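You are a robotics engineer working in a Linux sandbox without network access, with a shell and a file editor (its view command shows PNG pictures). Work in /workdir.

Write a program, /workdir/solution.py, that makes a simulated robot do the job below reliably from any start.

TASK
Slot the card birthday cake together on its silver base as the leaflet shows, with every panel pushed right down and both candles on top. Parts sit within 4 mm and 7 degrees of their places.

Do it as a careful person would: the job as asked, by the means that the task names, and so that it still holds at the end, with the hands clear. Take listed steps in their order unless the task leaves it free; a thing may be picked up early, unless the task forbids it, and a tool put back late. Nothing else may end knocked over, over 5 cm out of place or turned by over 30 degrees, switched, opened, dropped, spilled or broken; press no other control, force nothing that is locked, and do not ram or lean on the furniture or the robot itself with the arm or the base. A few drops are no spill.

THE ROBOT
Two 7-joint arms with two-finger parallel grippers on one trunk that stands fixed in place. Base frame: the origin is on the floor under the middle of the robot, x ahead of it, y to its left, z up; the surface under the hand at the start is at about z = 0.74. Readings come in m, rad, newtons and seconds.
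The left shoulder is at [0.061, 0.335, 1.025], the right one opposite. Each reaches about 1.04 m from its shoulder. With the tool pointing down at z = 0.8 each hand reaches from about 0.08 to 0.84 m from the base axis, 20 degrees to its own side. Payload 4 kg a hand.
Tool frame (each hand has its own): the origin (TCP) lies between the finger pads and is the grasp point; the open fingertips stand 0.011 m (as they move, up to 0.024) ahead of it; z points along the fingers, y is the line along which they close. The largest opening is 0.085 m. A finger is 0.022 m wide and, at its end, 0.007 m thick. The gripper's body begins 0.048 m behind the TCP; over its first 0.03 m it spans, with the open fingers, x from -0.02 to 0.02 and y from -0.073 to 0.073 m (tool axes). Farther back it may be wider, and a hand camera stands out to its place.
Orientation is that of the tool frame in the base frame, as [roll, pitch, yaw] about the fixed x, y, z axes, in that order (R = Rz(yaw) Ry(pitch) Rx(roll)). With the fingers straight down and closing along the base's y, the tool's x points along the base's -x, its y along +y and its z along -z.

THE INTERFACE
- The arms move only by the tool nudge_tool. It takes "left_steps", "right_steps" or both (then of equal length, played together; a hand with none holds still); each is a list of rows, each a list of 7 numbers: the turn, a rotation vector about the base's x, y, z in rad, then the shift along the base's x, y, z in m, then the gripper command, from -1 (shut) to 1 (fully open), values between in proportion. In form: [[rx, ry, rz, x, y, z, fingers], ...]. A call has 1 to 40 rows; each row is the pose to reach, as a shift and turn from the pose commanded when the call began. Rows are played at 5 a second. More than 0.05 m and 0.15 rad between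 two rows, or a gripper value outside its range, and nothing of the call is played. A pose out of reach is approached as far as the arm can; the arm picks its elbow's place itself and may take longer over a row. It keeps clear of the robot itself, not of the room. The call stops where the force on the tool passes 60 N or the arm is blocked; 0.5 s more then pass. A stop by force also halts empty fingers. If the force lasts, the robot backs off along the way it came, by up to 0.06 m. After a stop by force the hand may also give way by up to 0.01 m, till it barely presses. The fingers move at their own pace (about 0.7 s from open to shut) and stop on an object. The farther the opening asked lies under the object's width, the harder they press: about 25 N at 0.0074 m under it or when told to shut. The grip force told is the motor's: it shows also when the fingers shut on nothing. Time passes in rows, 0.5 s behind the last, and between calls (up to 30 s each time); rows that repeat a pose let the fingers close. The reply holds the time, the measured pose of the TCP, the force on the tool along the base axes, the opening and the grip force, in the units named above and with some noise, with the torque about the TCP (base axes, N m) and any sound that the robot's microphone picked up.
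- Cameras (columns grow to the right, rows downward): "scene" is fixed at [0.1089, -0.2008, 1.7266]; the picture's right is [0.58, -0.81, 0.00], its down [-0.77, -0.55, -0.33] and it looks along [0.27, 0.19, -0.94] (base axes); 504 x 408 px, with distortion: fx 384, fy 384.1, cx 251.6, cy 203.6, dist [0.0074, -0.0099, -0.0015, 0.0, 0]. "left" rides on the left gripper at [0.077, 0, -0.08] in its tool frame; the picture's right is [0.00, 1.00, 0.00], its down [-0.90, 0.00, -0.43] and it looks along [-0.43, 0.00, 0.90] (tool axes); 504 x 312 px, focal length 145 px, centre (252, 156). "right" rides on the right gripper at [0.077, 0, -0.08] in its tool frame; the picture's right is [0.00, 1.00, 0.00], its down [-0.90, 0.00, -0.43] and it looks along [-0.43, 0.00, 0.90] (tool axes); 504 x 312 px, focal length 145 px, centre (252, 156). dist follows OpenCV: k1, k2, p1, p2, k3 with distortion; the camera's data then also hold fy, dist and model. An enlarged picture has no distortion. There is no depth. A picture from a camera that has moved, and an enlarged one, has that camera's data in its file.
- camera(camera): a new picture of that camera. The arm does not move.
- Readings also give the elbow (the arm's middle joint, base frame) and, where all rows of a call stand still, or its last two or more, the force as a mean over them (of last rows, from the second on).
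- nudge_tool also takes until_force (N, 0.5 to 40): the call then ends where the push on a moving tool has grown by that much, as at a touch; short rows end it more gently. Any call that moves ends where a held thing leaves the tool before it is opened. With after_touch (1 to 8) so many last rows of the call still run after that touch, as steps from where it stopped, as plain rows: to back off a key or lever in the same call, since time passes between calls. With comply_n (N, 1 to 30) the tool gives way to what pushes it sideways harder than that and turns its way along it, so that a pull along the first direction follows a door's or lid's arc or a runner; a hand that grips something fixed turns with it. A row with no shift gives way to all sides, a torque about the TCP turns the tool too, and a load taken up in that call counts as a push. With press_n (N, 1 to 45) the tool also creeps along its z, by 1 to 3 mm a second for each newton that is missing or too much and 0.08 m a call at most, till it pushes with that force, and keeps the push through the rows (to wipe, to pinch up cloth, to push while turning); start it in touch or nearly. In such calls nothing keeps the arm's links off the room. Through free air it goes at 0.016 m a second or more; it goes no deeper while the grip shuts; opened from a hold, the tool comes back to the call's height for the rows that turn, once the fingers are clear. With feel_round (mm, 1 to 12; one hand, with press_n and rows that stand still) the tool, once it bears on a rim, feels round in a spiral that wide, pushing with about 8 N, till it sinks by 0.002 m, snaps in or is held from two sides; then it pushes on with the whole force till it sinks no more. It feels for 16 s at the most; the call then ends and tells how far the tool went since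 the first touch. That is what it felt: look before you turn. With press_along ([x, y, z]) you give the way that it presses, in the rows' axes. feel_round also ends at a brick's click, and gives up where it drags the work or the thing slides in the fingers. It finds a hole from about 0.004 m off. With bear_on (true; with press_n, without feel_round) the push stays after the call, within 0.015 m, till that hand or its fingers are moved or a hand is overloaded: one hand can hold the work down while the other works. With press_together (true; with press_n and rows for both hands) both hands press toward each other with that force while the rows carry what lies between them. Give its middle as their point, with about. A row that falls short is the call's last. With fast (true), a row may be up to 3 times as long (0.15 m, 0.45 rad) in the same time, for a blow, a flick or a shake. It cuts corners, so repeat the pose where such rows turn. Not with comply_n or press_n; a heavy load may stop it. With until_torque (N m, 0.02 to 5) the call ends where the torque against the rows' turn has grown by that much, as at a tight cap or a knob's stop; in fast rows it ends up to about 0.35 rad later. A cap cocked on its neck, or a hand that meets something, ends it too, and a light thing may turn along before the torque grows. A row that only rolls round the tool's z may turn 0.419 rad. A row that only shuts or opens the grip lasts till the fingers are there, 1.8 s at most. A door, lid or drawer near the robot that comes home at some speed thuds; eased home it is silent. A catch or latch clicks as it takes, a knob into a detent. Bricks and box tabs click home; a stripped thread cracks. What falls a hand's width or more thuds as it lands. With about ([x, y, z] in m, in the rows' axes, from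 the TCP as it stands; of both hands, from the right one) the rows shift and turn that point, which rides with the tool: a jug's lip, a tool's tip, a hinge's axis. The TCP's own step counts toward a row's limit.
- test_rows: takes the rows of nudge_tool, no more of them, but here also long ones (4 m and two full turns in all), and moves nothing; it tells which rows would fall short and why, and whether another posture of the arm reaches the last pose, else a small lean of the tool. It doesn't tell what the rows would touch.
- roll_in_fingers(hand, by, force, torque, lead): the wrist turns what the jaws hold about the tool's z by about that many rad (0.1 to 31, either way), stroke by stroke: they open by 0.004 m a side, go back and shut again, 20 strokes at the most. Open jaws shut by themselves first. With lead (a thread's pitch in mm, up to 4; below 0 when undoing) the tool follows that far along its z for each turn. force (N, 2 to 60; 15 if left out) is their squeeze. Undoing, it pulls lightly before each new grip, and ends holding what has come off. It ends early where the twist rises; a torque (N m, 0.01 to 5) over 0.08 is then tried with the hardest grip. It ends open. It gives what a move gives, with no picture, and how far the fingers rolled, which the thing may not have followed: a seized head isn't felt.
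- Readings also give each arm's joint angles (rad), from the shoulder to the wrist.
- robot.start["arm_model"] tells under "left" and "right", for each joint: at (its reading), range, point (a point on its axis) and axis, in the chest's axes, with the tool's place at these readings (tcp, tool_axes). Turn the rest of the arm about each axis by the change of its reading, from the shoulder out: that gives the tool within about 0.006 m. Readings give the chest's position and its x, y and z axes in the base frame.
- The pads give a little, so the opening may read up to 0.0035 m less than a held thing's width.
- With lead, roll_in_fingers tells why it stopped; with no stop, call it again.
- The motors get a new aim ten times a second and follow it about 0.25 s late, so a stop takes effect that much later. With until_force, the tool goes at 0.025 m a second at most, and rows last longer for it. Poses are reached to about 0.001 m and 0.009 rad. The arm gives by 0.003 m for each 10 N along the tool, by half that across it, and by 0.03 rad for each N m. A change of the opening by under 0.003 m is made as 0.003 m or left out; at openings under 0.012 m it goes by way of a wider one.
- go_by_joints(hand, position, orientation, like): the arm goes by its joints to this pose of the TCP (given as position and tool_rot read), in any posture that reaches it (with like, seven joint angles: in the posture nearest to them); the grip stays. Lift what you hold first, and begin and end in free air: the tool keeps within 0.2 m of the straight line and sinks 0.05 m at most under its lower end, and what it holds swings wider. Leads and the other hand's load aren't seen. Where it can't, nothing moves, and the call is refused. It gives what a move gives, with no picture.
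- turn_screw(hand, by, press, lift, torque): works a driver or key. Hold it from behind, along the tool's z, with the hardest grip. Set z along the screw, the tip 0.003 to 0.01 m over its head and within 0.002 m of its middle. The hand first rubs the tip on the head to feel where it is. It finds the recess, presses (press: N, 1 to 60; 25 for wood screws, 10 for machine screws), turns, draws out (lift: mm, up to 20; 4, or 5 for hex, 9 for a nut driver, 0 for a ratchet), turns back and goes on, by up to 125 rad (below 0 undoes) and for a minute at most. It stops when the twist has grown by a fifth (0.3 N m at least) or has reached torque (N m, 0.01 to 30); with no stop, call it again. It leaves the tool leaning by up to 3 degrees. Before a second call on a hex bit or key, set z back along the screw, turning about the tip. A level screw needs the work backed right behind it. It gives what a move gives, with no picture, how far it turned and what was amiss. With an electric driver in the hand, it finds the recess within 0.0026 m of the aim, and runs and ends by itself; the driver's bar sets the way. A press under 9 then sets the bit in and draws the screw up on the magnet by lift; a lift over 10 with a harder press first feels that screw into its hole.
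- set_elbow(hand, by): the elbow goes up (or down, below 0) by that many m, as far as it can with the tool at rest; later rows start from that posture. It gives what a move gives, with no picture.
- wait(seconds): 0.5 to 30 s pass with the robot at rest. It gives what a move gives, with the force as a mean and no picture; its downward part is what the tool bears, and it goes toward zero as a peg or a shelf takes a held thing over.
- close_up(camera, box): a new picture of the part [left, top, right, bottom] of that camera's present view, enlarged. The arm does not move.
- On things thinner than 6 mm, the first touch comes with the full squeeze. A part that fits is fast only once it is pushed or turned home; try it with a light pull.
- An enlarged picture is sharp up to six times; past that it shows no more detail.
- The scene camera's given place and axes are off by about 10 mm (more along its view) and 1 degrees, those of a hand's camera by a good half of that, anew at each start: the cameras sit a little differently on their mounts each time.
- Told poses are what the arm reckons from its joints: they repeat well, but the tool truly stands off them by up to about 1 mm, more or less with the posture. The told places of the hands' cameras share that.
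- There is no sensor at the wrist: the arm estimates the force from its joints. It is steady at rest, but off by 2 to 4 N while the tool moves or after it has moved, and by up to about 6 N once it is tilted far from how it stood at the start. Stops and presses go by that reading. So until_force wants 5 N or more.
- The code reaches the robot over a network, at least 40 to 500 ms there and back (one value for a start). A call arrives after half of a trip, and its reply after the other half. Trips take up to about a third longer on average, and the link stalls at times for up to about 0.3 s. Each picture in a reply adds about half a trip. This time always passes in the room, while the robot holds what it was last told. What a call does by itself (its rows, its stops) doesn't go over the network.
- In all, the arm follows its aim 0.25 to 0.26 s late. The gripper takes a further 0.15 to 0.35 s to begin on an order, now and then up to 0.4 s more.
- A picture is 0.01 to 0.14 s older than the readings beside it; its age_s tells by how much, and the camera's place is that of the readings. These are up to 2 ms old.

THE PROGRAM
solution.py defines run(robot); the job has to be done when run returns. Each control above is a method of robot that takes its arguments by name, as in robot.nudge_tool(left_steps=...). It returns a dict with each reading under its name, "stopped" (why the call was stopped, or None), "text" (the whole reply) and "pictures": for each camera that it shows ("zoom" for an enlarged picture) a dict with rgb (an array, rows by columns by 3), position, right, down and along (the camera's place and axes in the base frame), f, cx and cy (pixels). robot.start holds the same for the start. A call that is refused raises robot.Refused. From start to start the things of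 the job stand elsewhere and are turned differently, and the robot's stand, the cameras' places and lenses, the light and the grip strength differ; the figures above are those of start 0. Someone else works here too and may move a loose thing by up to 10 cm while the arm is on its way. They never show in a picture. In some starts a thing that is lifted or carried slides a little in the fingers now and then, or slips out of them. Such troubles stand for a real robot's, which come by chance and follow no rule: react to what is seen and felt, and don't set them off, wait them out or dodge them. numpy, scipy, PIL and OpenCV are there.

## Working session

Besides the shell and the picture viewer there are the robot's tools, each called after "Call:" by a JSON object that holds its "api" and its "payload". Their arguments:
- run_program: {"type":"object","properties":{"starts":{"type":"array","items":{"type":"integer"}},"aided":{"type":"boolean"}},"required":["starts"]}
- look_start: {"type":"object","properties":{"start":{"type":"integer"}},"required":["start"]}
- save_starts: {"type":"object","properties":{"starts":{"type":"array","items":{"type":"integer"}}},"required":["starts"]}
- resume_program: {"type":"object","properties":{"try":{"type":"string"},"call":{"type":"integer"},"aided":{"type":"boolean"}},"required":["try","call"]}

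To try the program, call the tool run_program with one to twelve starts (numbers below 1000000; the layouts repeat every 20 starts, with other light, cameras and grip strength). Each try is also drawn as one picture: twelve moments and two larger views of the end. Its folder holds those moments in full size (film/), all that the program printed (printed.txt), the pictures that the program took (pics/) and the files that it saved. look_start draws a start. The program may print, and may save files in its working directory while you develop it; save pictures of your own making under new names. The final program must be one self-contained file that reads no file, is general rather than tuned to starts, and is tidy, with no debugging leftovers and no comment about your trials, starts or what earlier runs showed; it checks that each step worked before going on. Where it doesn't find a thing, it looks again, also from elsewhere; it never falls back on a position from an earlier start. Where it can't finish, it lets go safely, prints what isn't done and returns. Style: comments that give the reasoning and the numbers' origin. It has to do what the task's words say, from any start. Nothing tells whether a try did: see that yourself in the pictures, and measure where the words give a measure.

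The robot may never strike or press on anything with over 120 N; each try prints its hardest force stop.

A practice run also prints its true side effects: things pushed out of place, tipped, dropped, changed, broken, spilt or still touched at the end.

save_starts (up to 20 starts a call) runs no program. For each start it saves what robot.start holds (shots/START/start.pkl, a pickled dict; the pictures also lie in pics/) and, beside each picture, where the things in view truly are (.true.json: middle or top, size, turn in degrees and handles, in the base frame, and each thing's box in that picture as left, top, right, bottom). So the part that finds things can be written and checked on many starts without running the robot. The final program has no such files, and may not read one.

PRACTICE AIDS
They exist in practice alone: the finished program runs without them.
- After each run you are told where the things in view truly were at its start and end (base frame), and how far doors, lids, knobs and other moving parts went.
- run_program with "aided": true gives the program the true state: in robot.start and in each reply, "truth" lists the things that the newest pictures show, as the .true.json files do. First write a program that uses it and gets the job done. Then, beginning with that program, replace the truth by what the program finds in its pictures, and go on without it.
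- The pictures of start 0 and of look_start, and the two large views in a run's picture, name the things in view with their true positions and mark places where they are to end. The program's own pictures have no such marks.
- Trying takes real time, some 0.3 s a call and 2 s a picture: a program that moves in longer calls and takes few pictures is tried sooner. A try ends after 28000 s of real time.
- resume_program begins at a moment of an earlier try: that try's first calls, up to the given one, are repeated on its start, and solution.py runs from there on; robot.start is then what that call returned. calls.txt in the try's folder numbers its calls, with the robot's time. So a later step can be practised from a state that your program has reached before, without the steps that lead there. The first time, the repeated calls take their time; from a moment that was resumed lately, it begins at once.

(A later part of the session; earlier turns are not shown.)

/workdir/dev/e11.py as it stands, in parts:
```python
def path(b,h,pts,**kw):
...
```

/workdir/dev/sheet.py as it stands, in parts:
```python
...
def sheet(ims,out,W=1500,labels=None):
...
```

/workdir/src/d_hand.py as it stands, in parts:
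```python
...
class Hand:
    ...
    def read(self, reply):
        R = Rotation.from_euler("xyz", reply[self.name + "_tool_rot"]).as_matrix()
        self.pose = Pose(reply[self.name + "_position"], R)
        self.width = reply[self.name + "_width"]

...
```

Call:
{"api": "run_program", "payload": {"starts": [5,7,12], "aided": true}}

```text
start 5: the program ran to its end; ended at 201 s after 111 calls; force stops 0; side effects: cake pink4 is still touched; picture: runs/013_start5/film.png
truly, at the start (base frame, m): low pink card panel middle [0.278, 0.255, 0.771], turned -90.0 degrees; medium pink card panel middle [0.447, 0.255, 0.785], turned -90.0 degrees; tall pink card panel middle [0.503, 0.255, 0.798], turned -90.0 degrees; medium pink card panel middle [0.391, 0.255, 0.785], turned -90.0 degrees; low pink card panel middle [0.334, 0.255, 0.771], turned -90.0 degrees; low cream card panel middle [0.334, -0.325, 0.767], turned -90.0 degrees; medium cream card panel middle [0.39, -0.325, 0.781], turned -90.0 degrees; tall cream card panel middle [0.502, -0.325, 0.794], turned -90.0 degrees; medium cream card panel middle [0.446, -0.325, 0.781], turned -90.0 degrees; low cream card panel middle [0.278, -0.325, 0.767], turned -90.0 degrees; card candle middle [0.275, 0.005, 0.777], turned -90.0 degrees; card candle middle [0.275, -0.075, 0.777], turned -90.0 degrees; birthday cake leaflet middle [0.688, 0.094, 0.873], turned -94.0 degrees; slotted silver base middle [0.415, -0.035, 0.756], turned -90.0 degrees; blue project board middle [0.39, -0.035, 0.751], turned -90.0 degrees
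truly, at the end (base frame, m): low pink card panel middle [0.278, 0.255, 0.771], turned -90.0 degrees; medium pink card panel middle [0.445, -0.035, 0.788], turned -90.0 degrees; tall pink card panel middle [0.415, -0.036, 0.801], turned -90.0 degrees; medium pink card panel middle [0.385, -0.036, 0.788], turned -90.0 degrees; low pink card panel middle [0.398, 0.031, 0.894], turned -159.0 degrees; low cream card panel middle [0.334, -0.325, 0.767], turned -90.0 degrees; medium cream card panel middle [0.39, -0.325, 0.781], turned -90.0 degrees; tall cream card panel middle [0.502, -0.325, 0.794], turned -90.0 degrees; medium cream card panel middle [0.446, -0.325, 0.781], turned -90.0 degrees; low cream card panel middle [0.278, -0.325, 0.767], turned -90.0 degrees; card candle middle [0.275, 0.005, 0.777], turned -90.0 degrees; card candle middle [0.275, -0.075, 0.777], turned -90.0 degrees; slotted silver base middle [0.415, -0.035, 0.756], turned -90.0 degrees; blue project board middle [0.39, -0.035, 0.751], turned -90.0 degrees; birthday cake leaflet middle [0.688, 0.094, 0.873], turned -94.0 degrees
Stopped: the left hand did not get there: out of reach.
Not done: low pink panel, low pink panel, tall cream panel, medium cream panel, medium cream panel, low cream panel, low cream panel, candle, candle

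start 7: the program ran to its end; ended at 356 s after 249 calls; force stops 0; side effects: cake pink4 is still touched; picture: runs/013_start7/film.png
truly, at the start (base frame, m): low pink card panel middle [0.428, 0.305, 0.771], turned -90.0 degrees; medium pink card panel middle [0.597, 0.305, 0.785], turned -90.0 degrees; tall pink card panel middle [0.653, 0.305, 0.798], turned -90.0 degrees; medium pink card panel middle [0.541, 0.305, 0.785], turned -90.0 degrees; low pink card panel middle [0.484, 0.305, 0.771], turned -90.0 degrees; low cream card panel middle [0.484, -0.275, 0.767], turned -90.0 degrees; medium cream card panel middle [0.54, -0.275, 0.781], turned -90.0 degrees; tall cream card panel middle [0.652, -0.275, 0.794], turned -90.0 degrees; medium cream card panel middle [0.596, -0.275, 0.781], turned -90.0 degrees; low cream card panel middle [0.428, -0.275, 0.767], turned -90.0 degrees; card candle middle [0.425, 0.055, 0.777], turned -90.0 degrees; card candle middle [0.425, -0.025, 0.777], turned -90.0 degrees; slotted silver base middle [0.565, 0.015, 0.756], turned -90.0 degrees; blue project board middle [0.54, 0.015, 0.751], turned -90.0 degrees; birthday cake leaflet middle [0.851, -0.047, 0.873], turned -95.0 degrees
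truly, at the end (base frame, m): low pink card panel middle [0.428, 0.305, 0.771], turned -90.0 degrees; medium pink card panel middle [0.597, 0.015, 0.788], turned -91.0 degrees; tall pink card panel middle [0.567, 0.015, 0.801], turned -91.0 degrees; medium pink card panel middle [0.537, 0.015, 0.788], turned -91.0 degrees; low pink card panel middle [0.626, 0.013, 0.783], turned -92.0 degrees; low cream card panel middle [0.484, -0.275, 0.767], turned -90.0 degrees; medium cream card panel middle [0.54, -0.275, 0.781], turned -90.0 degrees; tall cream card panel middle [0.652, -0.275, 0.794], turned -90.0 degrees; medium cream card panel middle [0.596, -0.275, 0.781], turned -90.0 degrees; low cream card panel middle [0.428, -0.275, 0.767], turned -90.0 degrees; card candle middle [0.425, 0.055, 0.777], turned -90.0 degrees; card candle middle [0.425, -0.025, 0.777], turned -90.0 degrees; slotted silver base middle [0.567, 0.015, 0.756], turned -91.0 degrees; blue project board middle [0.54, 0.015, 0.751], turned -90.0 degrees; birthday cake leaflet middle [0.851, -0.047, 0.873], turned -95.0 degrees
Stopped: it would not go into its place.
Not done: low pink panel, low pink panel, tall cream panel, medium cream panel, medium cream panel, low cream panel, low cream panel, candle, candle

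start 12: the program ran to its end; ended at 525 s after 341 calls; force stops 0; side effects: none; picture: runs/013_start12/film.png
truly, at the start (base frame, m): low pink card panel middle [0.378, 0.405, 0.771], turned -90.0 degrees; medium pink card panel middle [0.547, 0.405, 0.785], turned -90.0 degrees; tall pink card panel middle [0.603, 0.405, 0.798], turned -90.0 degrees; medium pink card panel middle [0.491, 0.405, 0.785], turned -90.0 degrees; low pink card panel middle [0.434, 0.405, 0.771], turned -90.0 degrees; low cream card panel middle [0.434, -0.175, 0.767], turned -90.0 degrees; medium cream card panel middle [0.49, -0.175, 0.781], turned -90.0 degrees; tall cream card panel middle [0.602, -0.175, 0.794], turned -90.0 degrees; medium cream card panel middle [0.546, -0.175, 0.781], turned -90.0 degrees; low cream card panel middle [0.378, -0.175, 0.767], turned -90.0 degrees; card candle middle [0.375, 0.155, 0.777], turned -90.0 degrees; card candle middle [0.375, 0.075, 0.777], turned -90.0 degrees; slotted silver base middle [0.515, 0.115, 0.756], turned -90.0 degrees; blue project board middle [0.49, 0.115, 0.751], turned -90.0 degrees; birthday cake leaflet middle [0.806, 0.153, 0.873], turned -85.0 degrees
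truly, at the end (base frame, m): low pink card panel middle [0.454, 0.117, 0.774], turned -90.0 degrees; medium pink card panel middle [0.542, 0.117, 0.788], turned -90.0 degrees; tall pink card panel middle [0.512, 0.117, 0.801], turned -90.0 degrees; medium pink card panel middle [0.482, 0.117, 0.788], turned -90.0 degrees; low pink card panel middle [0.57, 0.117, 0.774], turned -90.0 degrees; low cream card panel middle [0.512, 0.175, 0.779], turned 0.0 degrees; medium cream card panel middle [0.512, 0.087, 0.793], turned 0.0 degrees; tall cream card panel middle [0.512, 0.117, 0.806], turned 0.0 degrees; medium cream card panel middle [0.512, 0.147, 0.793], turned 0.0 degrees; low cream card panel middle [0.512, 0.059, 0.779], turned 0.0 degrees; card candle middle [0.512, 0.132, 0.862], turned 180.0 degrees; card candle middle [0.513, 0.102, 0.862], turned 180.0 degrees; slotted silver base middle [0.512, 0.117, 0.756], turned -90.0 degrees; blue project board middle [0.49, 0.115, 0.751], turned -90.0 degrees
The cake is built.
```

```bash
cd /workdir; cut -c1-190 runs/013_start12/log.txt
```

```text
  30.9 #15 fit_mount mount [-0.8, 4.8, -19.5] base [514.8, 115.0, 762.7] yaw 0.0016 good 1.00 n [210, 210, 210, 210] err [-0.2, 0.0, 0.7] tyaw -90.0 ttilt 0 
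  49.3 #26 fit_mount mount [-3.4, -5.4, -1.4] base [513.8, 115.6, 762.3] yaw 0.0025 good 0.95 n [210, 210, 210, 210] err [-1.2, 0.6, 0.3] tyaw -90.0 ttilt 0 
  50.7 #28 survey tall pink panel [([86.0, 289.0], -90), ([28.0, 289.0], -90), ([-25.0, 289.0], -90), ([-76.0, 290.0], -90), ([-128.0, 289.0], -90)] 
  53.6 #30 match_standing from guess [2.9, -0.2, 0.0] yaw -89.9 err [-0.0, -0.1, 0.8] tyaw -90.0 ttilt 1 
  60.7 #32 push short -0.9 lat [-0.07, 0.15] F [1.0, 0.2, 4.1]  
  67.6 #37 match_held from guess [-0.9, -0.0, 0.2] tilt 0.0 err [-1.1, -0.4, 0.9] tyaw -180.0 ttilt 0 
  70.8 #39 track_base moved [0.99, -1.03] yaw 0.09 err [-0.2, -0.4, 0.3] tyaw -90.0 ttilt 0 
  72.8 #41 track_base moved [-0.3, 0.3] yaw 0.00 err [-0.5, -0.1, 0.3] tyaw -90.0 ttilt 0 
  74.1 #42 push short 0.1 lat [0.23, 0.04] F [1.3, -0.6, 3.0]  
  75.3 #43 push short -1.1 lat [0.03, -0.66] F [3.2, -1.0, 3.4]  
  77.0 #44 push short 5.4 lat [-0.53, 0.24] F [1.1, -1.2, 2.9] stop 
  77.0 #44 lower  True 
  84.4 #50 push short 5.4 lat [0.13, 2.14] F [0.9, 1.3, 10.6]  
  85.4 #51 press_down tall pink panel -0.6 
  85.4 #51 add tall pink panel None 
  88.6 #53 survey medium pink panel [([29.0, 290.0], -90), ([-25.0, 290.0], -90), ([-78.0, 290.0], -90), ([-132.0, 290.0], -90)] 
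  92.2 #55 match_standing from guess [2.8, -0.2, 0.0] yaw 90.2 err [0.7, -0.1, 0.8] tyaw -90.0 ttilt 1 
  99.0 #57 push short -0.3 lat [0.5, 0.0] F [2.7, -0.7, 3.0]  
 105.9 #62 match_held from guess [-0.8, -0.0, 0.0] tilt -0.1 err [-1.2, 0.5, 0.4] tyaw -180.0 ttilt 0 
 109.2 #64 track_base moved [0.0, -0.25] yaw -0.04 err [-0.5, -0.4, 0.3] tyaw -90.0 ttilt 0 
 111.3 #66 track_base moved [-0.35, 0.22] yaw -0.00 err [-0.9, -0.2, 0.3] tyaw -90.0 ttilt 0 
 112.6 #67 push short 0.0 lat [-0.05, 0.09] F [0.4, 0.7, 2.4]  
 113.8 #68 push short 0.3 lat [-0.45, 0.39] F [1.3, -1.5, -0.3]  
 115.3 #69 push short 5.3 lat [-0.68, 0.79] F [1.2, -1.4, 1.5] stop 
 115.3 #69 lower  True 
 122.8 #75 push short 5.4 lat [0.65, 1.89] F [2.1, 1.9, 9.0]  
 123.8 #76 press_down medium pink panel -0.6 
 123.8 #76 add medium pink panel None 
 127.2 #78 survey medium pink panel [([-25.0, 290.0], -90), ([-79.0, 290.0], -90), ([-132.0, 289.0], -90)] 
 130.9 #80 match_standing from guess [1.8, 0.8, 0.0] yaw 90.2 err [0.6, 0.2, 0.8] tyaw -90.0 ttilt 1 
 137.7 #82 push short -0.3 lat [-0.07, 0.42] F [1.5, 0.6, 4.2]  
 145.1 #87 match_held from guess [-0.6, 0.2, 0.3] tilt 0.1 err [-0.8, -0.1, 0.7] tyaw -180.0 ttilt 0 
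 148.4 #89 track_base moved [-0.0, -0.11] yaw 0.01 err [-0.9, -0.3, 0.3] tyaw -90.0 ttilt 0 
 150.3 #91 track_base moved [0.22, 0.07] yaw -0.01 err [-0.7, -0.2, 0.3] tyaw -90.0 ttilt 0 
 151.6 #92 push short 0.4 lat [-0.53, -0.03] F [1.8, 0.6, 3.2]  
 152.8 #93 push short 4.1 lat [-0.63, 0.27] F [1.4, 0.7, 9.8]  
 154.0 #94 push short 0.8 lat [-0.73, 0.07] F [1.8, 1.1, 0.4]  
 155.2 #95 push short 4.4 lat [-0.53, 0.27] F [0.7, 1.5, 9.8]  
 156.3 #96 push short 0.4 lat [-0.33, 0.12] F [0.5, -0.8, 2.4]  
 157.5 #97 push short 0.5 lat [-0.23, -0.28] F [0.8, -1.0, 3.9]  
 159.1 #98 push short 5.2 lat [-0.23, 0.32] F [1.2, 0.7, 3.2] stop 
 159.1 #98 lower  True 
 166.2 #104 push short 5.3 lat [-0.11, 0.97] F [0.6, 0.1, 10.7]  
 167.1 #105 press_down medium pink panel -0.7 
 167.1 #105 add medium pink panel None 
 170.6 #107 survey low pink panel [([-81.0, 290.0], -90), ([-136.0, 290.0], -90)] 
 173.7 #109 match_standing from guess [0.5, -0.3, 0.0] yaw -89.9 err [0.1, -0.2, 0.8] tyaw -90.0 ttilt 0 
 180.7 #111 push short 0.3 lat [-0.08, 0.26] F [2.2, 1.4, 2.3]  
 187.9 #116 match_held from guess [-0.6, 0.2, 0.4] tilt 0.1 err [-0.5, 0.7, -0.0] tyaw -180.0 ttilt 0 
 191.1 #118 track_base moved [-0.14, -0.19] yaw 0.14 err [0.2, -0.4, 0.3] tyaw -90.0 ttilt 0 
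 193.2 #120 track_base moved [0.03, -0.13] yaw 0.45 err [0.2, -0.5, 0.3] tyaw -90.0 ttilt 0 
 194.3 #121 push short 2.2 lat [-0.51, -0.22] F [2.2, -2.0, 5.5]  
 195.5 #122 push short 0.4 lat [0.2, -0.51] F [1.1, 0.3, 1.6]  
 196.8 #123 push short 10.4 lat [-0.14, 0.59] F [1.6, 1.1, -0.2] stop 
 196.8 #123 lower  True 
 204.3 #129 push short 5.4 lat [-0.08, 1.78] F [0.6, 1.1, 5.1] stop 
 205.3 #130 press_down low pink panel -0.6 
 205.3 #130 add low pink panel None 
 208.9 #132 survey low pink panel [([-136.0, 290.0], -90)] 
 212.1 #134 match_standing from guess [0.2, 0.2, 0.0] yaw -89.9 err [0.0, -0.1, 0.8] tyaw -90.0 ttilt 0 
 219.3 #136 push short -0.4 lat [-0.04, 0.4] F [0.3, -0.3, 2.0]  
 226.7 #141 match_held from guess [-0.7, -0.6, 0.5] tilt 0.0 err [-1.5, -0.6, 0.9] tyaw 180.0 ttilt 0 
 229.9 #143 track_base moved [-1.0, 0.87] yaw 0.49 err [0.2, -0.6, 0.3] tyaw -90.0 ttilt 0 
 232.0 #145 track_base moved [-0.21, -0.08] yaw -0.30 err [0.0, -0.7, 0.3] tyaw -90.0 ttilt 0 
 233.2 #146 push short 0.9 lat [-0.68, 0.19] F [0.3, 0.7, 1.5]  
 234.3 #147 push short 0.9 lat [-0.68, 0.59] F [2.1, -2.7, 3.9]  
 235.8 #148 push short 5.4 lat [0.75, 0.38] F [0.6, 1.0, 3.0] stop 
 235.8 #148 lower  True 
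 243.9 #154 push short 5.5 lat [0.01, 1.29] F [-1.2, 0.3, 2.1] stop 
 244.8 #155 press_down low pink panel -0.5 
 244.8 #155 add low pink panel None 
 248.3 #157 survey tall cream panel [] 
 252.0 #159 survey tall cream panel [([85.0, -290.0], -90), ([28.0, -290.0], -90), ([-23.0, -290.0], -90), ([-74.0, -290.0], -90), ([-125.0, 232.0], -87), ([-125.0, -291.0], -90)] 
 255.0 #161 match_standing from guess [3.8, -0.0, 0.0] yaw 90.2 err [-0.2, 0.7, 0.3] tyaw -90.0 ttilt 0 
 262.0 #163 push short -0.2 lat [0.03, 0.61] F [3.1, -0.8, 0.3]  
 273.1 #169 match_held from guess [0.3, 0.1, 0.2] tilt -0.0 err [0.4, 0.3, 1.1] tyaw 0.0 ttilt 0 
 274.4 #171 track_base moved [-0.88, 1.42] yaw -0.30 err [-0.9, -0.3, 0.3] tyaw -90.0 ttilt 0 
 275.7 #173 track_base moved [0.06, 0.16] yaw -0.30 err [-0.8, -0.1, 0.3] tyaw -90.0 ttilt 0 
 277.0 #174 push short 0.4 lat [-0.36, 0.04] F [2.8, -1.6, -0.3]  
 278.2 #175 push short -0.3 lat [-0.26, 0.04] F [2.8, -1.1, 0.1]  
 282.6 #176 push short 5.3 lat [0.22, -0.47] F [2.8, -0.9, 6.0]  
 282.6 #176 lower  True 
 290.3 #182 push short 6.1 lat [0.32, -0.37] F [1.7, -1.3, 1.4] stop 
 291.5 #183 press_down tall cream panel 0.1 
 291.5 #183 add tall cream panel None (1.1s)
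 294.0 #185 survey medium cream panel [([31.0, -291.0], -90), ([-23.0, -292.0], -90), ([-75.0, -291.0], -90), ([-128.0, -292.0], -91), ([-129.0, 251.0], -88)] 
 297.6 #187 match_standing from guess [2.6, -0.1, 0.0] yaw 90.2 err [-0.6, 0.7, 0.3] tyaw -90.0 ttilt 0 
 304.6 #189 push short -0.4 lat [0.62, -0.63] F [2.0, -1.9, -1.1]  
 311.8 #194 match_held from guess [0.7, -0.2, 0.0] tilt 0.0 err [0.4, 0.3, 0.9] tyaw 0.0 ttilt 0 
 313.0 #196 track_base moved [-0.11, -0.1] yaw -0.30 err [-0.9, -0.2, 0.3] tyaw -90.0 ttilt 0 
 314.5 #198 track_base moved [-0.19, 0.08] yaw -0.30 err [-1.1, -0.2, 0.3] tyaw -90.0 ttilt 0 
 315.8 #199 push short -0.4 lat [0.11, -0.28] F [2.1, -1.4, -0.8]  
 317.0 #200 push short -0.7 lat [0.01, 0.12] F [2.2, -1.1, -1.9]  
 320.4 #201 push short 5.1 lat [-0.1, -0.88] F [0.3, -1.1, 5.7]  
 320.4 #201 lower  True 
 327.6 #207 push short 5.7 lat [-0.08, -1.39] F [0.1, -3.4, 6.1]  
 328.6 #208 press_down medium cream panel -0.3 
 328.6 #208 add medium cream panel None 
 331.5 #210 survey medium cream panel [([-23.0, -291.0], -90), ([-75.0, -292.0], -90), ([-128.0, -292.0], -90), ([-128.0, 251.0], -88)] 
 335.1 #212 match_standing from guess [0.3, -0.1, 0.0] yaw -89.8 err [-0.4, 0.8, 0.3] tyaw -90.0 ttilt 0 
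 341.9 #214 push short -0.2 lat [-0.62, 0.04] F [1.1, 0.4, 1.0]  
 349.0 #219 match_held from guess [0.4, -0.1, 0.4] tilt 0.0 err [-0.1, 0.2, 0.9] tyaw 0.0 ttilt 0 
 350.2 #221 track_base moved [-0.31, 0.32] yaw -0.30 err [-0.4, 0.2, 0.3] tyaw -90.0 ttilt 0 
 351.8 #223 track_base moved [-0.04, -0.3] yaw -0.30 err [-0.4, -0.1, 0.3] tyaw -90.0 ttilt 0 
 353.1 #224 push short -0.3 lat [0.19, 0.54] F [1.0, -1.2, 0.0]  
 354.3 #225 push short -0.6 lat [-0.22, 0.24] F [0.6, -0.6, -1.2]  
 357.8 #226 push short 5.5 lat [0.2, 0.14] F [-0.1, -1.5, 0.0] stop 
 357.8 #226 lower  True 
 364.9 #232 push short 5.5 lat [0.52, -0.77] F [2.2, 0.8, 5.2]  
 366.0 #233 press_down medium cream panel -0.5 
 366.0 #233 add medium cream panel None 
 369.4 #235 survey low cream panel [([87.0, -291.0], -90), ([33.0, -291.0], -90), ([-23.0, -291.0], -90), ([-77.0, -292.0], -90), ([-132.0, 271.0], -88), ([-131.0, -293.0], -91), ([-79.0, 25
 374.1 #237 match_standing None 
 376.2 #239 match_standing None 
 378.4 #241 match_standing None 
 380.5 #243 match_standing from guess [-0.5, 0.4, 0.0] yaw -89.9 err [-0.3, 0.5, 0.3] tyaw -90.0 ttilt 0 
 387.3 #245 push short -0.4 lat [-0.31, 0.25] F [2.3, -0.3, -0.2]  
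 394.4 #250 match_held from guess [0.3, -0.3, -0.1] tilt -0.1 err [0.1, -0.2, 1.0] tyaw 0.0 ttilt 0 
 395.6 #252 track_base moved [-0.24, 0.17] yaw -0.30 err [-0.7, 0.0, 0.3] tyaw -90.0 ttilt 0 
 397.5 #254 track_base moved [0.24, -0.21] yaw -0.30 err [-0.5, -0.2, 0.3] tyaw -90.0 ttilt 0 
 398.8 #255 push short -0.8 lat [-0.03, 0.2] F [1.8, 0.2, 0.5]  
 400.0 #256 push short -0.1 lat [-0.02, 0.3] F [1.9, -0.2, -1.8]  
 402.4 #257 push short 5.1 lat [-0.19, -0.2] F [-0.7, -2.2, 6.3]  
 402.4 #257 lower  True 
 410.3 #263 push short 5.6 lat [0.52, -1.51] F [-0.3, -2.0, 5.4]  
 411.5 #264 press_down low cream panel -0.4 
 411.5 #264 add low cream panel None 
 414.5 #266 survey low cream panel [([87.0, -291.0], -90), ([33.0, -291.0], -90), ([-22.0, -291.0], -90), ([-77.0, -291.0], -90), ([-132.0, -292.0], -90), ([-133.0, 272.0], -88), ([-79.0, 25
 418.7 #268 match_standing None 
 420.8 #270 match_standing None 
 423.0 #272 match_standing None 
 425.1 #274 match_standing None 
 427.3 #276 match_standing from guess [-2.3, 0.3, 0.0] yaw 90.1 err [-0.3, 0.4, 0.3] tyaw -90.0 ttilt 0 
 434.2 #278 push short 0.0 lat [-0.71, -0.08] F [2.8, -0.8, -2.2]  
 441.1 #283 match_held from guess [0.2, 0.5, 0.1] tilt 0.0 err [0.0, 1.1, 0.9] tyaw 0.0 ttilt 0 
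 442.4 #285 track_base moved [-0.17, 0.26] yaw -0.30 err [-0.6, 0.1, 0.3] tyaw -90.0 ttilt 0 
 444.3 #287 track_base moved [-0.17, 0.07] yaw -0.30 err [-0.8, 0.1, 0.3] tyaw -90.0 ttilt 0 
 445.4 #288 push short 1.0 lat [0.63, -1.17] F [2.3, -0.1, -0.5]  
 446.6 #289 push short 0.7 lat [0.43, -0.87] F [1.9, -1.9, -0.1]  
 448.9 #290 push short 5.4 lat [0.85, -0.88] F [1.1, -2.5, 6.4]  
 448.9 #290 lower  True 
 456.2 #296 push short 6.0 lat [0.51, -0.28] F [3.5, -1.6, 2.2] stop 
 457.1 #297 press_down low cream panel 0.0 
 457.1 #297 add low cream panel None 
 459.5 #299 survey candle [([-136.0, -45.0], 90), ([-137.0, 34.0], 90)] 
 463.5 #301 match_standing from guess [-2.3, 3.3, 0.0] yaw 90.3 err [-2.4, 0.3, 0.3] tyaw -90.0 ttilt 0 
 470.7 #303 push short 0.4 lat [-0.26, -0.39] F [0.5, -1.1, 0.2]  
 477.9 #308 match_held from guess [0.0, -0.0, 0.5] tilt 0.0 err [0.1, -0.3, 0.8] tyaw -179.0 ttilt 0 
 479.1 #310 track_base moved [0.22, 0.11] yaw -0.30 err [-0.6, 0.2, 0.3] tyaw -90.0 ttilt 0 
 480.6 #312 track_base moved [0.03, -0.12] yaw -0.30 err [-0.5, 0.1, 0.3] tyaw -90.0 ttilt 0 
 481.7 #313 push short 0.2 lat [-0.02, -0.47] F [1.2, -0.1, -0.7]  
 482.9 #314 push short 0.4 lat [-0.32, -0.07] F [1.5, -1.4, -2.0]  
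 484.1 #315 push short 5.1 lat [0.88, 0.03] F [1.5, -2.4, 4.2]  
 484.1 #315 lower  True 
 487.7 #318 add candle None 
 490.3 #320 survey candle [([-137.0, 34.0], 90)] 
 494.9 #322 match_standing from guess [-1.8, 4.8, 0.0] yaw 90.2 err [-2.5, 0.4, 0.3] tyaw -90.0 ttilt 0 
 502.4 #324 push short 0.0 lat [0.38, -0.09] F [1.3, -0.1, -0.7]  
 509.6 #329 match_held from guess [-0.4, 0.0, 0.7] tilt 0.0 err [-0.4, 0.1, 0.3] tyaw -180.0 ttilt 0 
 510.9 #331 track_base moved [0.2, 0.22] yaw -0.30 err [-0.3, 0.4, 0.3] tyaw -90.0 ttilt 0 
 512.4 #333 track_base moved [-0.17, -0.15] yaw -0.30 err [-0.5, 0.2, 0.3] tyaw -90.0 ttilt 0 
 513.7 #334 push short -0.4 lat [0.53, 0.09] F [2.5, -0.1, -1.3]  
 514.9 #335 push short 0.2 lat [-0.27, 0.2] F [2.9, -1.5, -1.3]  
 516.1 #336 push short 5.3 lat [0.63, -0.01] F [2.2, -2.6, 7.7]  
 516.1 #336 lower  True 
 519.4 #339 add candle None 
```

```bash
cd /workdir && tail -n 22 runs/013_start5/log.txt | cut -c1-220; echo; grep -n "" runs/013_start7/log.txt | sed -n 48,105p | cut -c1-170
```

```text
 125.7 #69 lower  True 
 133.7 #75 push short 5.4 lat [-0.45, 1.71] F [-0.6, 1.6, 9.2]  
 134.8 #76 press_down medium pink panel -0.6 
 134.8 #76 add medium pink panel None 
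 138.3 #78 survey medium pink panel [([-26.0, 290.0], -90), ([-79.0, 290.0], -90), ([-132.0, 290.0], -90)] 
 142.2 #80 match_standing from guess [1.4, -0.3, 0.0] yaw 90.0 err [-0.3, -0.6, 0.6] tyaw -90.0 ttilt 1 
 149.6 #82 push short 0.1 lat [0.74, 0.48] F [0.2, 1.2, 0.3]  
 157.2 #87 match_held from guess [-0.0, -0.9, -0.1] tilt 0.1 err [-0.5, -0.4, -0.4] tyaw 180.0 ttilt 0 
 160.8 #89 track_base moved [0.07, -0.1] yaw -0.04 err [-0.0, -0.7, 0.1] tyaw -90.0 ttilt 0 
 163.0 #91 track_base moved [0.13, 0.09] yaw 0.18 err [0.1, -0.6, 0.1] tyaw -90.0 ttilt 0 
 164.7 #92 push short -0.1 lat [0.3, -0.18] F [-1.4, 0.2, 0.9]  
 166.1 #93 push short -0.1 lat [-0.4, -0.28] F [-0.4, 0.7, 0.8]  
 167.7 #94 push short 5.2 lat [-0.6, 0.02] F [-0.1, 0.5, 0.8] stop 
 167.7 #94 lower  True 
 176.5 #100 push short 5.6 lat [0.1, 2.12] F [1.8, 0.6, 1.7] stop 
 177.6 #101 press_down medium pink panel -0.4 
 177.6 #101 add medium pink panel None 
 181.2 #103 survey low pink panel [([-81.0, 291.0], -90), ([-137.0, 290.0], -91)] 
 185.7 #105 match_standing from guess [0.4, -0.8, 0.0] yaw -90.0 err [0.3, -0.4, 0.6] tyaw -90.0 ttilt 0 
 193.3 #107 push short -0.6 lat [0.23, -0.45] F [0.5, -0.2, 0.4]  
 200.7 TEXT #111 left hand out of reach, approached as far as the arm can: row 9 (row 9: joint 1 at its end (1 is at the shoulder); short by 0.014 m and 0.07 rad)
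 200.7 TROUBLE #111 the left hand did not get there: out of reach

48: 165.6 #103 match_held from guess [0.5, -0.1, 0.3] tilt 0.1 err [-0.2, -0.4, 1.0] tyaw -180.0 ttilt 0 
49: 168.9 #105 track_base moved [0.71, 0.57] yaw -0.07 err [0.5, -0.7, 0.6] tyaw -90.0 ttilt 0 
50: 170.9 #107 track_base moved [0.22, -0.12] yaw -0.19 err [0.7, -0.8, 0.6] tyaw -90.0 ttilt 0 
51: 172.1 #108 push short 0.3 lat [-0.47, -0.01] F [0.1, -0.9, 0.2]  
52: 173.3 #109 push short 0.8 lat [-0.17, -0.31] F [0.2, -1.5, 0.4]  
53: 174.7 #110 push short 5.2 lat [-0.27, 1.09] F [-2.1, 1.3, 9.1]  
54: 174.7 #110 lower  True 
55: 182.5 #116 push short 5.1 lat [0.52, 2.09] F [-0.4, -0.4, 8.3]  
56: 183.5 #117 press_down medium pink panel -0.9 
57: 183.5 #117 add medium pink panel None 
58: 186.9 #119 survey low pink panel [([-82.0, 289.0], -90), ([-138.0, 289.0], -90)] 
59: 190.3 #121 match_standing from guess [-0.4, 0.1, 0.0] yaw 89.9 err [0.7, -0.2, 1.1] tyaw -90.0 ttilt 0 
60: 197.4 #123 push short 0.0 lat [-0.38, 0.74] F [-0.1, -0.1, 1.1]  
61: 204.4 #128 match_held from guess [0.1, -0.3, -0.1] tilt 0.1 err [-0.2, -0.1, 0.4] tyaw -180.0 ttilt 0 
62: 207.9 #130 track_base moved [-0.1, -0.23] yaw -0.22 err [0.6, -0.0, 0.6] tyaw -90.0 ttilt 0 
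63: 210.1 #132 track_base moved [0.38, 0.27] yaw -2.85 err [1.0, 0.2, 0.6] tyaw -90.0 ttilt 0 
64: 211.5 #133 push short -0.7 lat [-0.47, 0.52] F [-1.5, -0.5, 0.2]  
65: 212.7 #134 push short 3.7 lat [-0.45, 0.82] F [-0.4, -0.2, 6.4]  
66: 213.9 #135 push short -0.2 lat [0.54, 0.72] F [0.7, -1.0, -0.7]  
67: 215.1 #136 push short 3.6 lat [0.45, 0.82] F [-0.7, -0.5, 7.3]  
68: 216.3 #137 push short 0.0 lat [-0.7, 0.03] F [0.4, -0.8, -0.2]  
69: 217.5 #138 push short 3.7 lat [-0.48, 0.32] F [-1.9, -1.3, 5.2]  
70: 218.7 #139 push short -0.3 lat [0.4, 0.38] F [0.1, -1.0, -0.1]  
71: 219.9 #140 push short 3.5 lat [-0.07, 0.8] F [-1.3, 0.7, 7.0]  
72: 221.1 #141 push short -0.1 lat [0.08, -0.01] F [0.4, -0.7, -0.3]  
73: 222.3 #142 push short 3.7 lat [-0.29, 0.41] F [-1.7, -1.8, 5.8]  
74: 223.5 #143 push short -0.2 lat [-0.3, 0.56] F [-0.7, -0.9, 0.1]  
75: 224.7 #144 push short 3.6 lat [-0.08, 0.85] F [-0.6, -0.5, 5.9]  
76: 225.9 #145 push short -0.3 lat [-0.29, 0.76] F [0.1, -1.5, -0.5]  
77: 227.1 #146 push short 3.7 lat [-0.08, 0.95] F [-0.6, -0.7, 5.8]  
78: 228.3 #147 push short -0.2 lat [-0.11, 0.25] F [0.7, -1.2, -0.6]  
79: 229.5 #148 push short 3.4 lat [-0.5, 0.47] F [-1.7, -0.5, 6.0]  
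80: 230.7 #149 push short -0.2 lat [-0.02, 0.2] F [0.0, -1.0, 0.6]  
81: 231.9 #150 push short 3.4 lat [-0.3, 0.71] F [-0.8, -1.2, 5.7]  
82: 233.1 #151 push short -0.4 lat [-0.3, 0.86] F [0.5, -1.1, -0.1]  
83: 234.3 #152 push short 3.6 lat [-0.08, 1.05] F [0.1, -0.2, 6.5]  
84: 235.5 #153 push short -0.4 lat [-0.3, 0.66] F [0.6, -1.1, -0.5]  
85: 236.7 #154 push short 3.5 lat [-0.47, 1.37] F [-1.3, -0.8, 5.1]  
86: 237.9 #155 push short -0.5 lat [-0.01, 0.65] F [-0.2, -0.1, 0.5]  
87: 239.1 #156 push short 3.6 lat [-0.17, 1.25] F [-1.4, 0.0, 6.0]  
88: 239.1 #156 lower  False 
89: 243.5 #159 match_held from guess [0.2, -0.4, -0.1] tilt 0.2 err [-0.5, -0.3, 1.3] tyaw -180.0 ttilt 0 
90: 246.9 #161 track_base moved [-0.4, 0.08] yaw -0.45 err [0.6, 0.3, 0.6] tyaw -90.0 ttilt 0 
91: 249.1 #163 track_base moved [0.49, -0.25] yaw -1.47 err [1.1, 0.0, 0.6] tyaw -90.0 ttilt 0 
92: 250.4 #164 push short 0.0 lat [-0.11, -0.16] F [0.5, -1.5, -0.3]  
93: 251.7 #165 push short 3.6 lat [-0.11, 0.54] F [-0.8, -0.3, 6.2]  
94: 252.8 #166 push short -0.4 lat [-0.2, 0.25] F [0.4, -1.0, 0.2]  
95: 254.1 #167 push short 3.6 lat [-0.1, 0.84] F [-0.8, -0.5, 5.8]  
96: 255.3 #168 push short -0.3 lat [-0.2, 0.45] F [0.6, -0.7, -0.5]  
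97: 256.5 #169 push short 3.4 lat [-0.29, 1.05] F [-0.9, 0.1, 4.4]  
98: 257.7 #170 push short -0.2 lat [-0.09, 0.64] F [-0.1, -0.6, -1.1]  
99: 258.9 #171 push short 3.5 lat [-0.2, 0.85] F [0.2, 0.5, 4.5]  
100: 260.1 #172 push short -0.4 lat [-0.52, -0.24] F [0.6, -0.7, -0.8]  
101: 261.2 #173 push short 3.6 lat [-0.71, 0.36] F [0.0, 0.0, 6.5]  
102: 262.4 #174 push short -0.1 lat [-0.61, 0.01] F [0.7, -1.5, -0.6]  
103: 263.6 #175 push short 3.4 lat [-0.71, 0.71] F [-1.4, -0.7, 5.8]  
104: 264.8 #176 push short -0.4 lat [-0.81, 0.31] F [-0.4, -1.0, 0.6]  
105: 266.0 #177 push short 3.4 lat [-0.5, 0.9] F [-0.9, -0.8, 4.2]  
```

```bash
cd /workdir && ls -l --time-style=full-iso solution.py runs/013_start*/rec.pkl runs/013_start*/film.png; cat > dev/rec.py <<'E'
import pickle,cv2,numpy as np
def load(run):
    R=pickle.load(open(f'/workdir/runs/{run}/rec.pkl','rb'))
    for n,kw,o in R:
        if isinstance(o,dict) and o.get('pictures'):
            for p in o['pictures'].values(): p['rgb']=cv2.imdecode(np.frombuffer(p['rgb'],np.uint8),1)
    return R
def pic(R,i): return list(R[i][2]['pictures'].values())[0]
def bgr(R,i): return pic(R,i)['rgb'][:,:,::-1].copy()
E
python - <<'E'
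import sys; sys.path.insert(0,'dev')
from rec import *
R=load('013_start5')
for i,(n,kw,o) in enumerate(R):
    if 'left_position' in o and ('left_steps' in kw or kw.get('hand')=='left') and 'until_force' not in kw: print(i,o['clock'],o['left_position'],round(np.degrees(o['left_tool_rot'][2]+np.pi)),o['left_joint angles'],o['left_elbow'])
R=load('013_start12'); last=None
for i,(n,kw,o) in enumerate(R):
    T=[t for t in o.get('truth',[]) if 'slotted' in t['name']]
    if T and (T[0]['centre'],T[0]['yaw'])!=last: last=(T[0]['centre'],T[0]['yaw']); print(i,n,last)
E
```

```text
-rw-r--r-- 1 agent agent  1558277 1970-01-01 00:00:00.000000000 +0000 runs/013_start12/film.png
-rw-r--r-- 1 agent agent 19892974 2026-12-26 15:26:02.806559423 +0000 runs/013_start12/rec.pkl
-rw-r--r-- 1 agent agent  1608764 1970-01-01 00:00:00.000000000 +0000 runs/013_start5/film.png
-rw-r--r-- 1 agent agent  7782237 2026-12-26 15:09:41.038518014 +0000 runs/013_start5/rec.pkl
-rw-r--r-- 1 agent agent  1562767 1970-01-01 00:00:00.000000000 +0000 runs/013_start7/film.png
-rw-r--r-- 1 agent agent 12122339 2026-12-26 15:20:05.514544353 +0000 runs/013_start7/rec.pkl
-rw-r--r-- 1 agent agent    47300 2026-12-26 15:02:03.634498721 +0000 solution.py
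1 8.5 [0.4202, 0.2997, 1.0801] 180 [-0.037, 0.131, -0.138, 1.611, 0.021, 1.405, -0.101] [0.114, 0.337, 1.442]
6 20.0 [0.4236, -0.0378, 0.9418] 180 [0.649, 0.588, -0.234, 1.408, 0.143, 1.155, -0.904] [0.2478, 0.1939, 1.376]
8 23.6 [0.4143, -0.0379, 0.8724] 90 [0.447, 0.735, -0.613, 1.518, 0.466, 1.037, 0.391] [0.315, 0.2151, 1.3389]
10 27.1 [0.4143, -0.0368, 0.8722] 180 [0.684, 0.654, -0.188, 1.534, 0.138, 0.965, -0.918] [0.2611, 0.173, 1.359]
12 30.6 [0.4161, -0.0362, 0.8717] 270 [0.932, 0.646, 0.218, 1.543, -0.157, 0.967, -2.239] [0.2159, 0.129, 1.36]
14 33.6 [0.4159, 0.1763, 0.992] 270 [-0.209, 0.286, -0.094, 1.981, -0.766, 1.115, -1.016] [0.1741, 0.3601, 1.429]
16 37.4 [0.3153, 0.2544, 1.0621] 180 [-0.019, -0.093, -0.276, 1.89, -0.019, 1.337, -0.25] [0.019, 0.335, 1.444]
27 55.1 [0.3142, 0.2551, 1.0622] 180 [-0.024, -0.094, -0.265, 1.892, -0.031, 1.34, -0.234] [0.0179, 0.335, 1.4438]
29 58.2 [0.5179, 0.255, 0.8922] 181 [0.026, 0.737, -0.195, 1.347, 0.079, 1.361, -0.237] [0.3422, 0.3281, 1.3369]
31 63.2 [0.5032, 0.2541, 0.8939] 270 [0.298, 0.496, 0.194, 1.737, -0.119, 0.918, -1.621] [0.2541, 0.2761, 1.3941]
33 67.0 [0.5031, 0.2547, 0.8598] 270 [0.297, 0.552, 0.19, 1.777, -0.133, 0.829, -1.618] [0.2731, 0.271, 1.383]
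34 68.5 [0.5031, 0.255, 0.8796] 270 [0.304, 0.518, 0.199, 1.754, -0.124, 0.881, -1.625] [0.262, 0.2728, 1.39]
35 70.0 [0.5028, 0.2545, 0.9818] 270 [0.325, 0.391, 0.225, 1.587, -0.089, 1.175, -1.655] [0.2149, 0.2841, 1.413]
36 73.3 [0.4146, -0.0356, 0.9816] 180 [0.677, 0.536, -0.202, 1.36, 0.11, 1.257, -0.888] [0.2302, 0.2, 1.387]
38 77.0 [0.4144, -0.0352, 0.9818] 270 [0.904, 0.52, 0.173, 1.374, -0.089, 1.253, -2.295] [0.194, 0.1679, 1.3892]
40 79.2 [0.4147, -0.0351, 0.879] 270 [0.88, 0.634, 0.136, 1.534, -0.098, 0.984, -2.286] [0.2228, 0.141, 1.3641]
45 84.6 [0.416, -0.0355, 0.8633] 270 [0.878, 0.658, 0.136, 1.546, -0.103, 0.949, -2.281] [0.2291, 0.135, 1.3571]
46 86.4 [0.4161, -0.0356, 0.8635] 270 [0.878, 0.656, 0.136, 1.545, -0.103, 0.949, -2.279] [0.2291, 0.135, 1.3571]
47 87.7 [0.416, -0.0358, 0.8987] 270 [0.883, 0.611, 0.143, 1.501, -0.098, 1.04, -2.286] [0.218, 0.1459, 1.3689]
48 89.3 [0.4186, -0.0354, 0.9086] 270 [0.88, 0.602, 0.147, 1.482, -0.096, 1.068, -2.283] [0.2161, 0.1489, 1.3709]
49 90.4 [0.4181, -0.0349, 0.8864] 270 [0.885, 0.623, 0.147, 1.525, -0.098, 0.993, -2.281] [0.2199, 0.1429, 1.3659]
51 93.5 [0.4182, -0.0354, 0.9092] 270 [0.887, 0.6, 0.154, 1.482, -0.098, 1.07, -2.283] [0.2151, 0.1491, 1.3708]
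52 96.8 [0.3148, 0.2552, 1.0618] 180 [0.525, -0.108, 0.222, 1.908, 0.021, 1.335, -0.314] [0.025, 0.3568, 1.4429]
54 100.7 [0.4637, 0.2546, 0.8919] 180 [0.325, 0.627, 0.279, 1.569, -0.19, 1.279, 0.005] [0.2969, 0.2559, 1.3649]
56 105.7 [0.4473, 0.2551, 0.8679] 270 [0.688, 0.503, 0.696, 1.962, -0.429, 0.833, -1.323] [0.2241, 0.205, 1.392]
58 109.5 [0.4467, 0.2537, 0.8335] 270 [0.644, 0.562, 0.639, 2.005, -0.501, 0.73, -1.264] [0.246, 0.199, 1.3791]
59 111.0 [0.4474, 0.2536, 0.8539] 270 [0.67, 0.522, 0.67, 1.988, -0.461, 0.778, -1.297] [0.2309, 0.2029, 1.388]
60 112.5 [0.4473, 0.2546, 0.9554] 270 [0.791, 0.356, 0.805, 1.838, -0.295, 1.063, -1.44] [0.1721, 0.228, 1.4168]
61 115.6 [0.4147, -0.0364, 0.9549] 181 [1.002, 0.559, 0.332, 1.419, -0.182, 1.197, -0.66] [0.186, 0.1441, 1.3811]
63 119.2 [0.4159, -0.0367, 0.9552] 270 [1.21, 0.613, 0.709, 1.428, -0.41, 1.25, -2.028] [0.1531, 0.1031, 1.3671]
65 121.5 [0.4447, -0.0363, 0.8533] 270 [1.121, 0.77, 0.635, 1.496, -0.503, 1.04, -1.937] [0.195, 0.0671, 1.3241]
70 126.8 [0.4455, -0.0371, 0.8366] 270 [1.112, 0.796, 0.621, 1.506, -0.517, 1.007, -1.927] [0.2, 0.0612, 1.3171]
71 128.3 [0.4455, -0.0371, 0.8366] 270 [1.112, 0.796, 0.621, 1.506, -0.517, 1.007, -1.927] [0.2, 0.0612, 1.3171]
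72 129.6 [0.4454, -0.0373, 0.8725] 270 [1.122, 0.747, 0.644, 1.47, -0.482, 1.086, -1.955] [0.191, 0.0731, 1.3309]
73 130.7 [0.4481, -0.0351, 0.8826] 270 [1.126, 0.735, 0.653, 1.457, -0.468, 1.103, -1.962] [0.1889, 0.0759, 1.335]
74 131.8 [0.4472, -0.0359, 0.86] 270 [1.114, 0.764, 0.632, 1.478, -0.49, 1.061, -1.944] [0.1959, 0.069, 1.3261]
76 134.8 [0.4489, -0.0355, 0.8831] 270 [1.124, 0.74, 0.663, 1.449, -0.482, 1.119, -1.95] [0.19, 0.074, 1.333]
77 138.3 [0.3142, 0.2552, 1.0617] 179 [0.995, -0.147, 0.616, 1.92, 0.086, 1.34, -0.394] [0.0341, 0.3818, 1.4421]
79 142.2 [0.4096, 0.2544, 0.8923] 181 [0.635, 0.586, 0.703, 1.773, -0.375, 1.243, 0.211] [0.2541, 0.1958, 1.373]
81 147.2 [0.3903, 0.2537, 0.868] 270 [1.059, 0.559, 1.178, 2.143, -0.679, 0.892, -1.04] [0.1801, 0.136, 1.379]
83 151.0 [0.3911, 0.255, 0.8334] 270 [0.976, 0.621, 1.079, 2.182, -0.785, 0.81, -0.956] [0.2069, 0.1279, 1.364]
84 152.6 [0.391, 0.2549, 0.8538] 270 [1.019, 0.581, 1.133, 2.159, -0.719, 0.853, -1.012] [0.1909, 0.1339, 1.3729]
85 154.1 [0.3914, 0.2551, 0.9548] 270 [1.244, 0.414, 1.382, 1.998, -0.454, 1.108, -1.239] [0.126, 0.1679, 1.4078]
86 157.2 [0.4152, -0.0365, 0.9555] 180 [1.251, 0.628, 0.782, 1.433, -0.45, 1.264, -0.433] [0.146, 0.0939, 1.3619]
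88 160.8 [0.4145, -0.0356, 0.9556] 270 [1.412, 0.761, 1.162, 1.442, -0.702, 1.391, -1.796] [0.1161, 0.0407, 1.3249]
90 163.0 [0.3854, -0.0347, 0.8537] 270 [1.463, 0.855, 1.089, 1.669, -0.824, 1.143, -1.714] [0.1032, 0.0121, 1.2969]
95 168.8 [0.385, -0.0357, 0.8367] 270 [1.454, 0.878, 1.065, 1.682, -0.848, 1.11, -1.709] [0.107, 0.006, 1.2891]
96 170.4 [0.3851, -0.0357, 0.8367] 270 [1.454, 0.878, 1.065, 1.682, -0.848, 1.11, -1.709] [0.107, 0.006, 1.2891]
97 171.7 [0.3854, -0.0359, 0.8713] 270 [1.47, 0.827, 1.1, 1.646, -0.789, 1.173, -1.749] [0.1011, 0.0191, 1.306]
98 173.3 [0.3819, -0.0356, 0.8835] 270 [1.484, 0.806, 1.114, 1.639, -0.768, 1.194, -1.766] [0.0961, 0.024, 1.312]
99 174.4 [0.3822, -0.0354, 0.8595] 270 [1.461, 0.838, 1.079, 1.66, -0.801, 1.154, -1.74] [0.103, 0.016, 1.3022]
101 177.6 [0.382, -0.0362, 0.8831] 270 [1.478, 0.808, 1.112, 1.635, -0.773, 1.199, -1.763] [0.0969, 0.0242, 1.3107]
102 181.2 [0.3152, 0.2547, 1.0622] 180 [1.642, -0.312, 1.044, 1.922, 0.271, 1.388, -0.668] [0.0769, 0.4531, 1.427]
104 185.7 [0.3532, 0.2551, 0.8916] 180 [2.543, -0.668, 2.023, 1.972, 0.489, 1.183, -0.77] [0.2799, 0.462, 1.359]
106 190.8 [0.3344, 0.2545, 0.8406] 270 [2.759, -0.396, 2.414, 2.335, 0.503, 0.562, -2.307] [0.2129, 0.3739, 1.415]
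108 194.8 [0.3341, 0.2549, 0.8047] 270 [2.855, -0.499, 2.52, 2.374, 0.702, 0.447, -2.501] [0.2548, 0.3699, 1.396]
109 196.3 [0.3341, 0.2547, 0.8249] 270 [2.777, -0.45, 2.421, 2.354, 0.614, 0.522, -2.428] [0.2339, 0.379, 1.4049]
110 197.8 [0.3346, 0.2548, 0.9267] 270 [2.388, -0.192, 2.051, 2.199, 0.222, 0.867, -2.047] [0.1242, 0.37, 1.4392]
111 200.7 [0.3982, 0.0308, 0.9273] 201 [3.06, -1.028, 1.546, 1.71, 1.033, 1.51, -1.983] [0.4169, 0.348, 1.247]
0 start ([0.515, 0.115, 0.756], -90.0)
69 nudge_tool ([0.514, 0.115, 0.756], -90.0)
75 nudge_tool ([0.515, 0.115, 0.756], -90.0)
97 nudge_tool ([0.514, 0.115, 0.756], -90.0)
122 nudge_tool ([0.513, 0.116, 0.756], -90.0)
148 nudge_tool ([0.513, 0.117, 0.756], -90.0)
201 nudge_tool ([0.512, 0.117, 0.756], -90.0)
```

View /workdir/runs/013_start12/film.png

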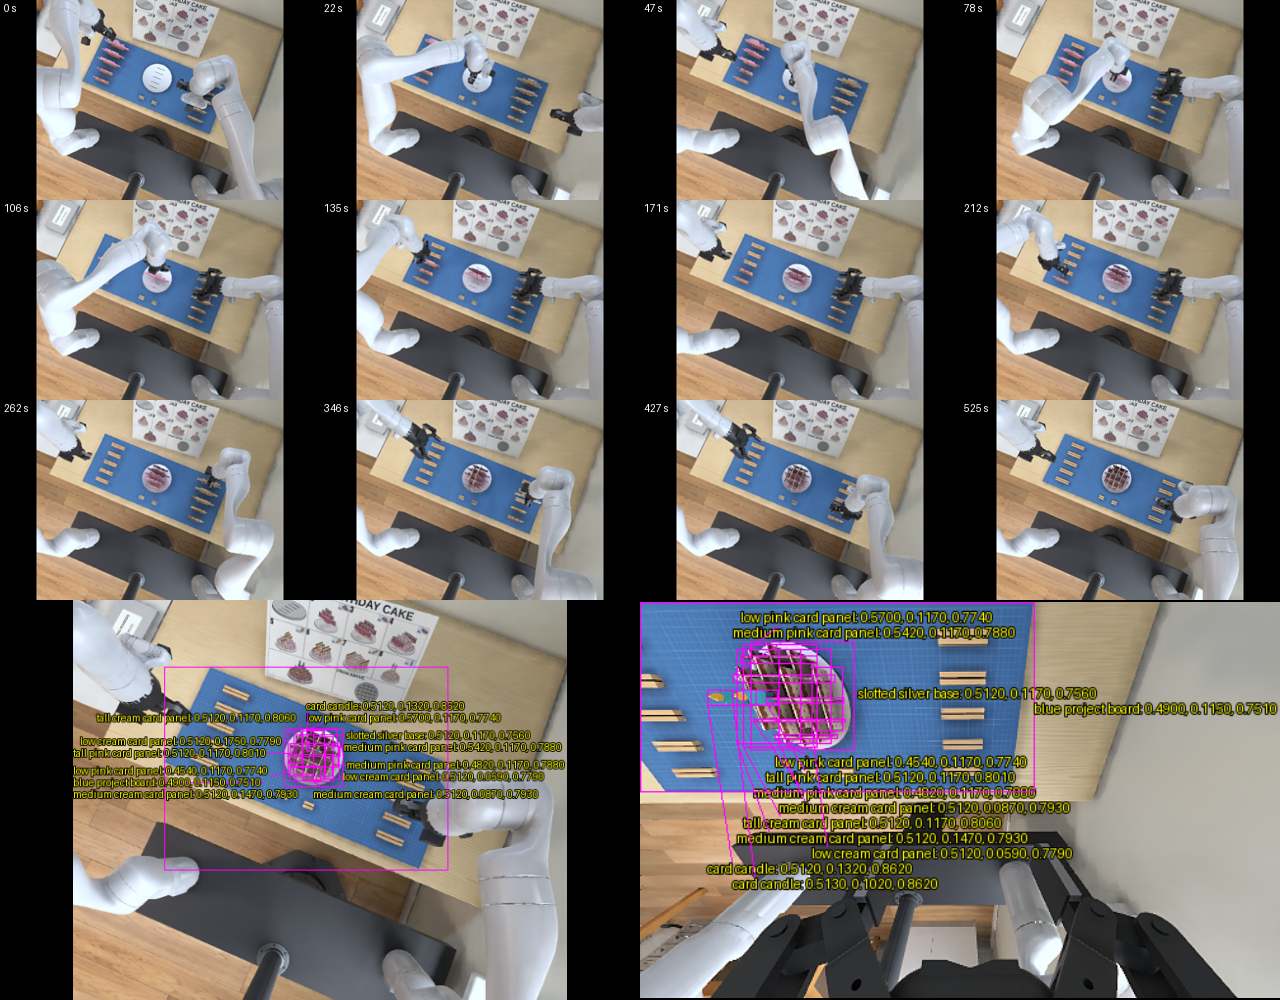

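```bash
cd /workdir && python - <<'E'
import sys,glob; sys.path.insert(0,'dev')
from rec import *; from sheet import sheet
exec(''.join(open(f).read() for f in sorted(glob.glob('src/*.py'))))
R=load('013_start12')
ids=[28,30,159,161,235,243,299,301,308,118,120,143]
sheet([bgr(R,i) for i in ids],'view/a.png',W=1512,labels=[str(i) for i in ids])
for i in (45,50,51,75,76,104,129,154,155,182,183):
    print(i,[(t['name'][:8],t['tilt']) for t in R[i][2]['truth'] if 'pink' in t['name'] and abs(t['centre'][1]-.115)<.05])
E
```

```text
45 [('tall pin', 0)]
50 [('tall pin', 1)]
51 [('tall pin', 3)]
75 [('medium p', 2), ('tall pin', 0)]
76 [('medium p', 1), ('tall pin', 0)]
104 [('medium p', 0), ('tall pin', 0), ('medium p', 1)]
129 [('medium p', 0), ('tall pin', 0), ('medium p', 0), ('low pink', 3)]
154 [('low pink', 2), ('medium p', 0), ('tall pin', 0), ('medium p', 0), ('low pink', 0)]
155 [('low pink', 0), ('medium p', 0), ('tall pin', 0), ('medium p', 0), ('low pink', 0)]
182 [('low pink', 0), ('medium p', 0), ('tall pin', 0), ('medium p', 0), ('low pink', 0)]
183 [('low pink', 0), ('medium p', 0), ('tall pin', 0), ('medium p', 0), ('low pink', 0)]
```

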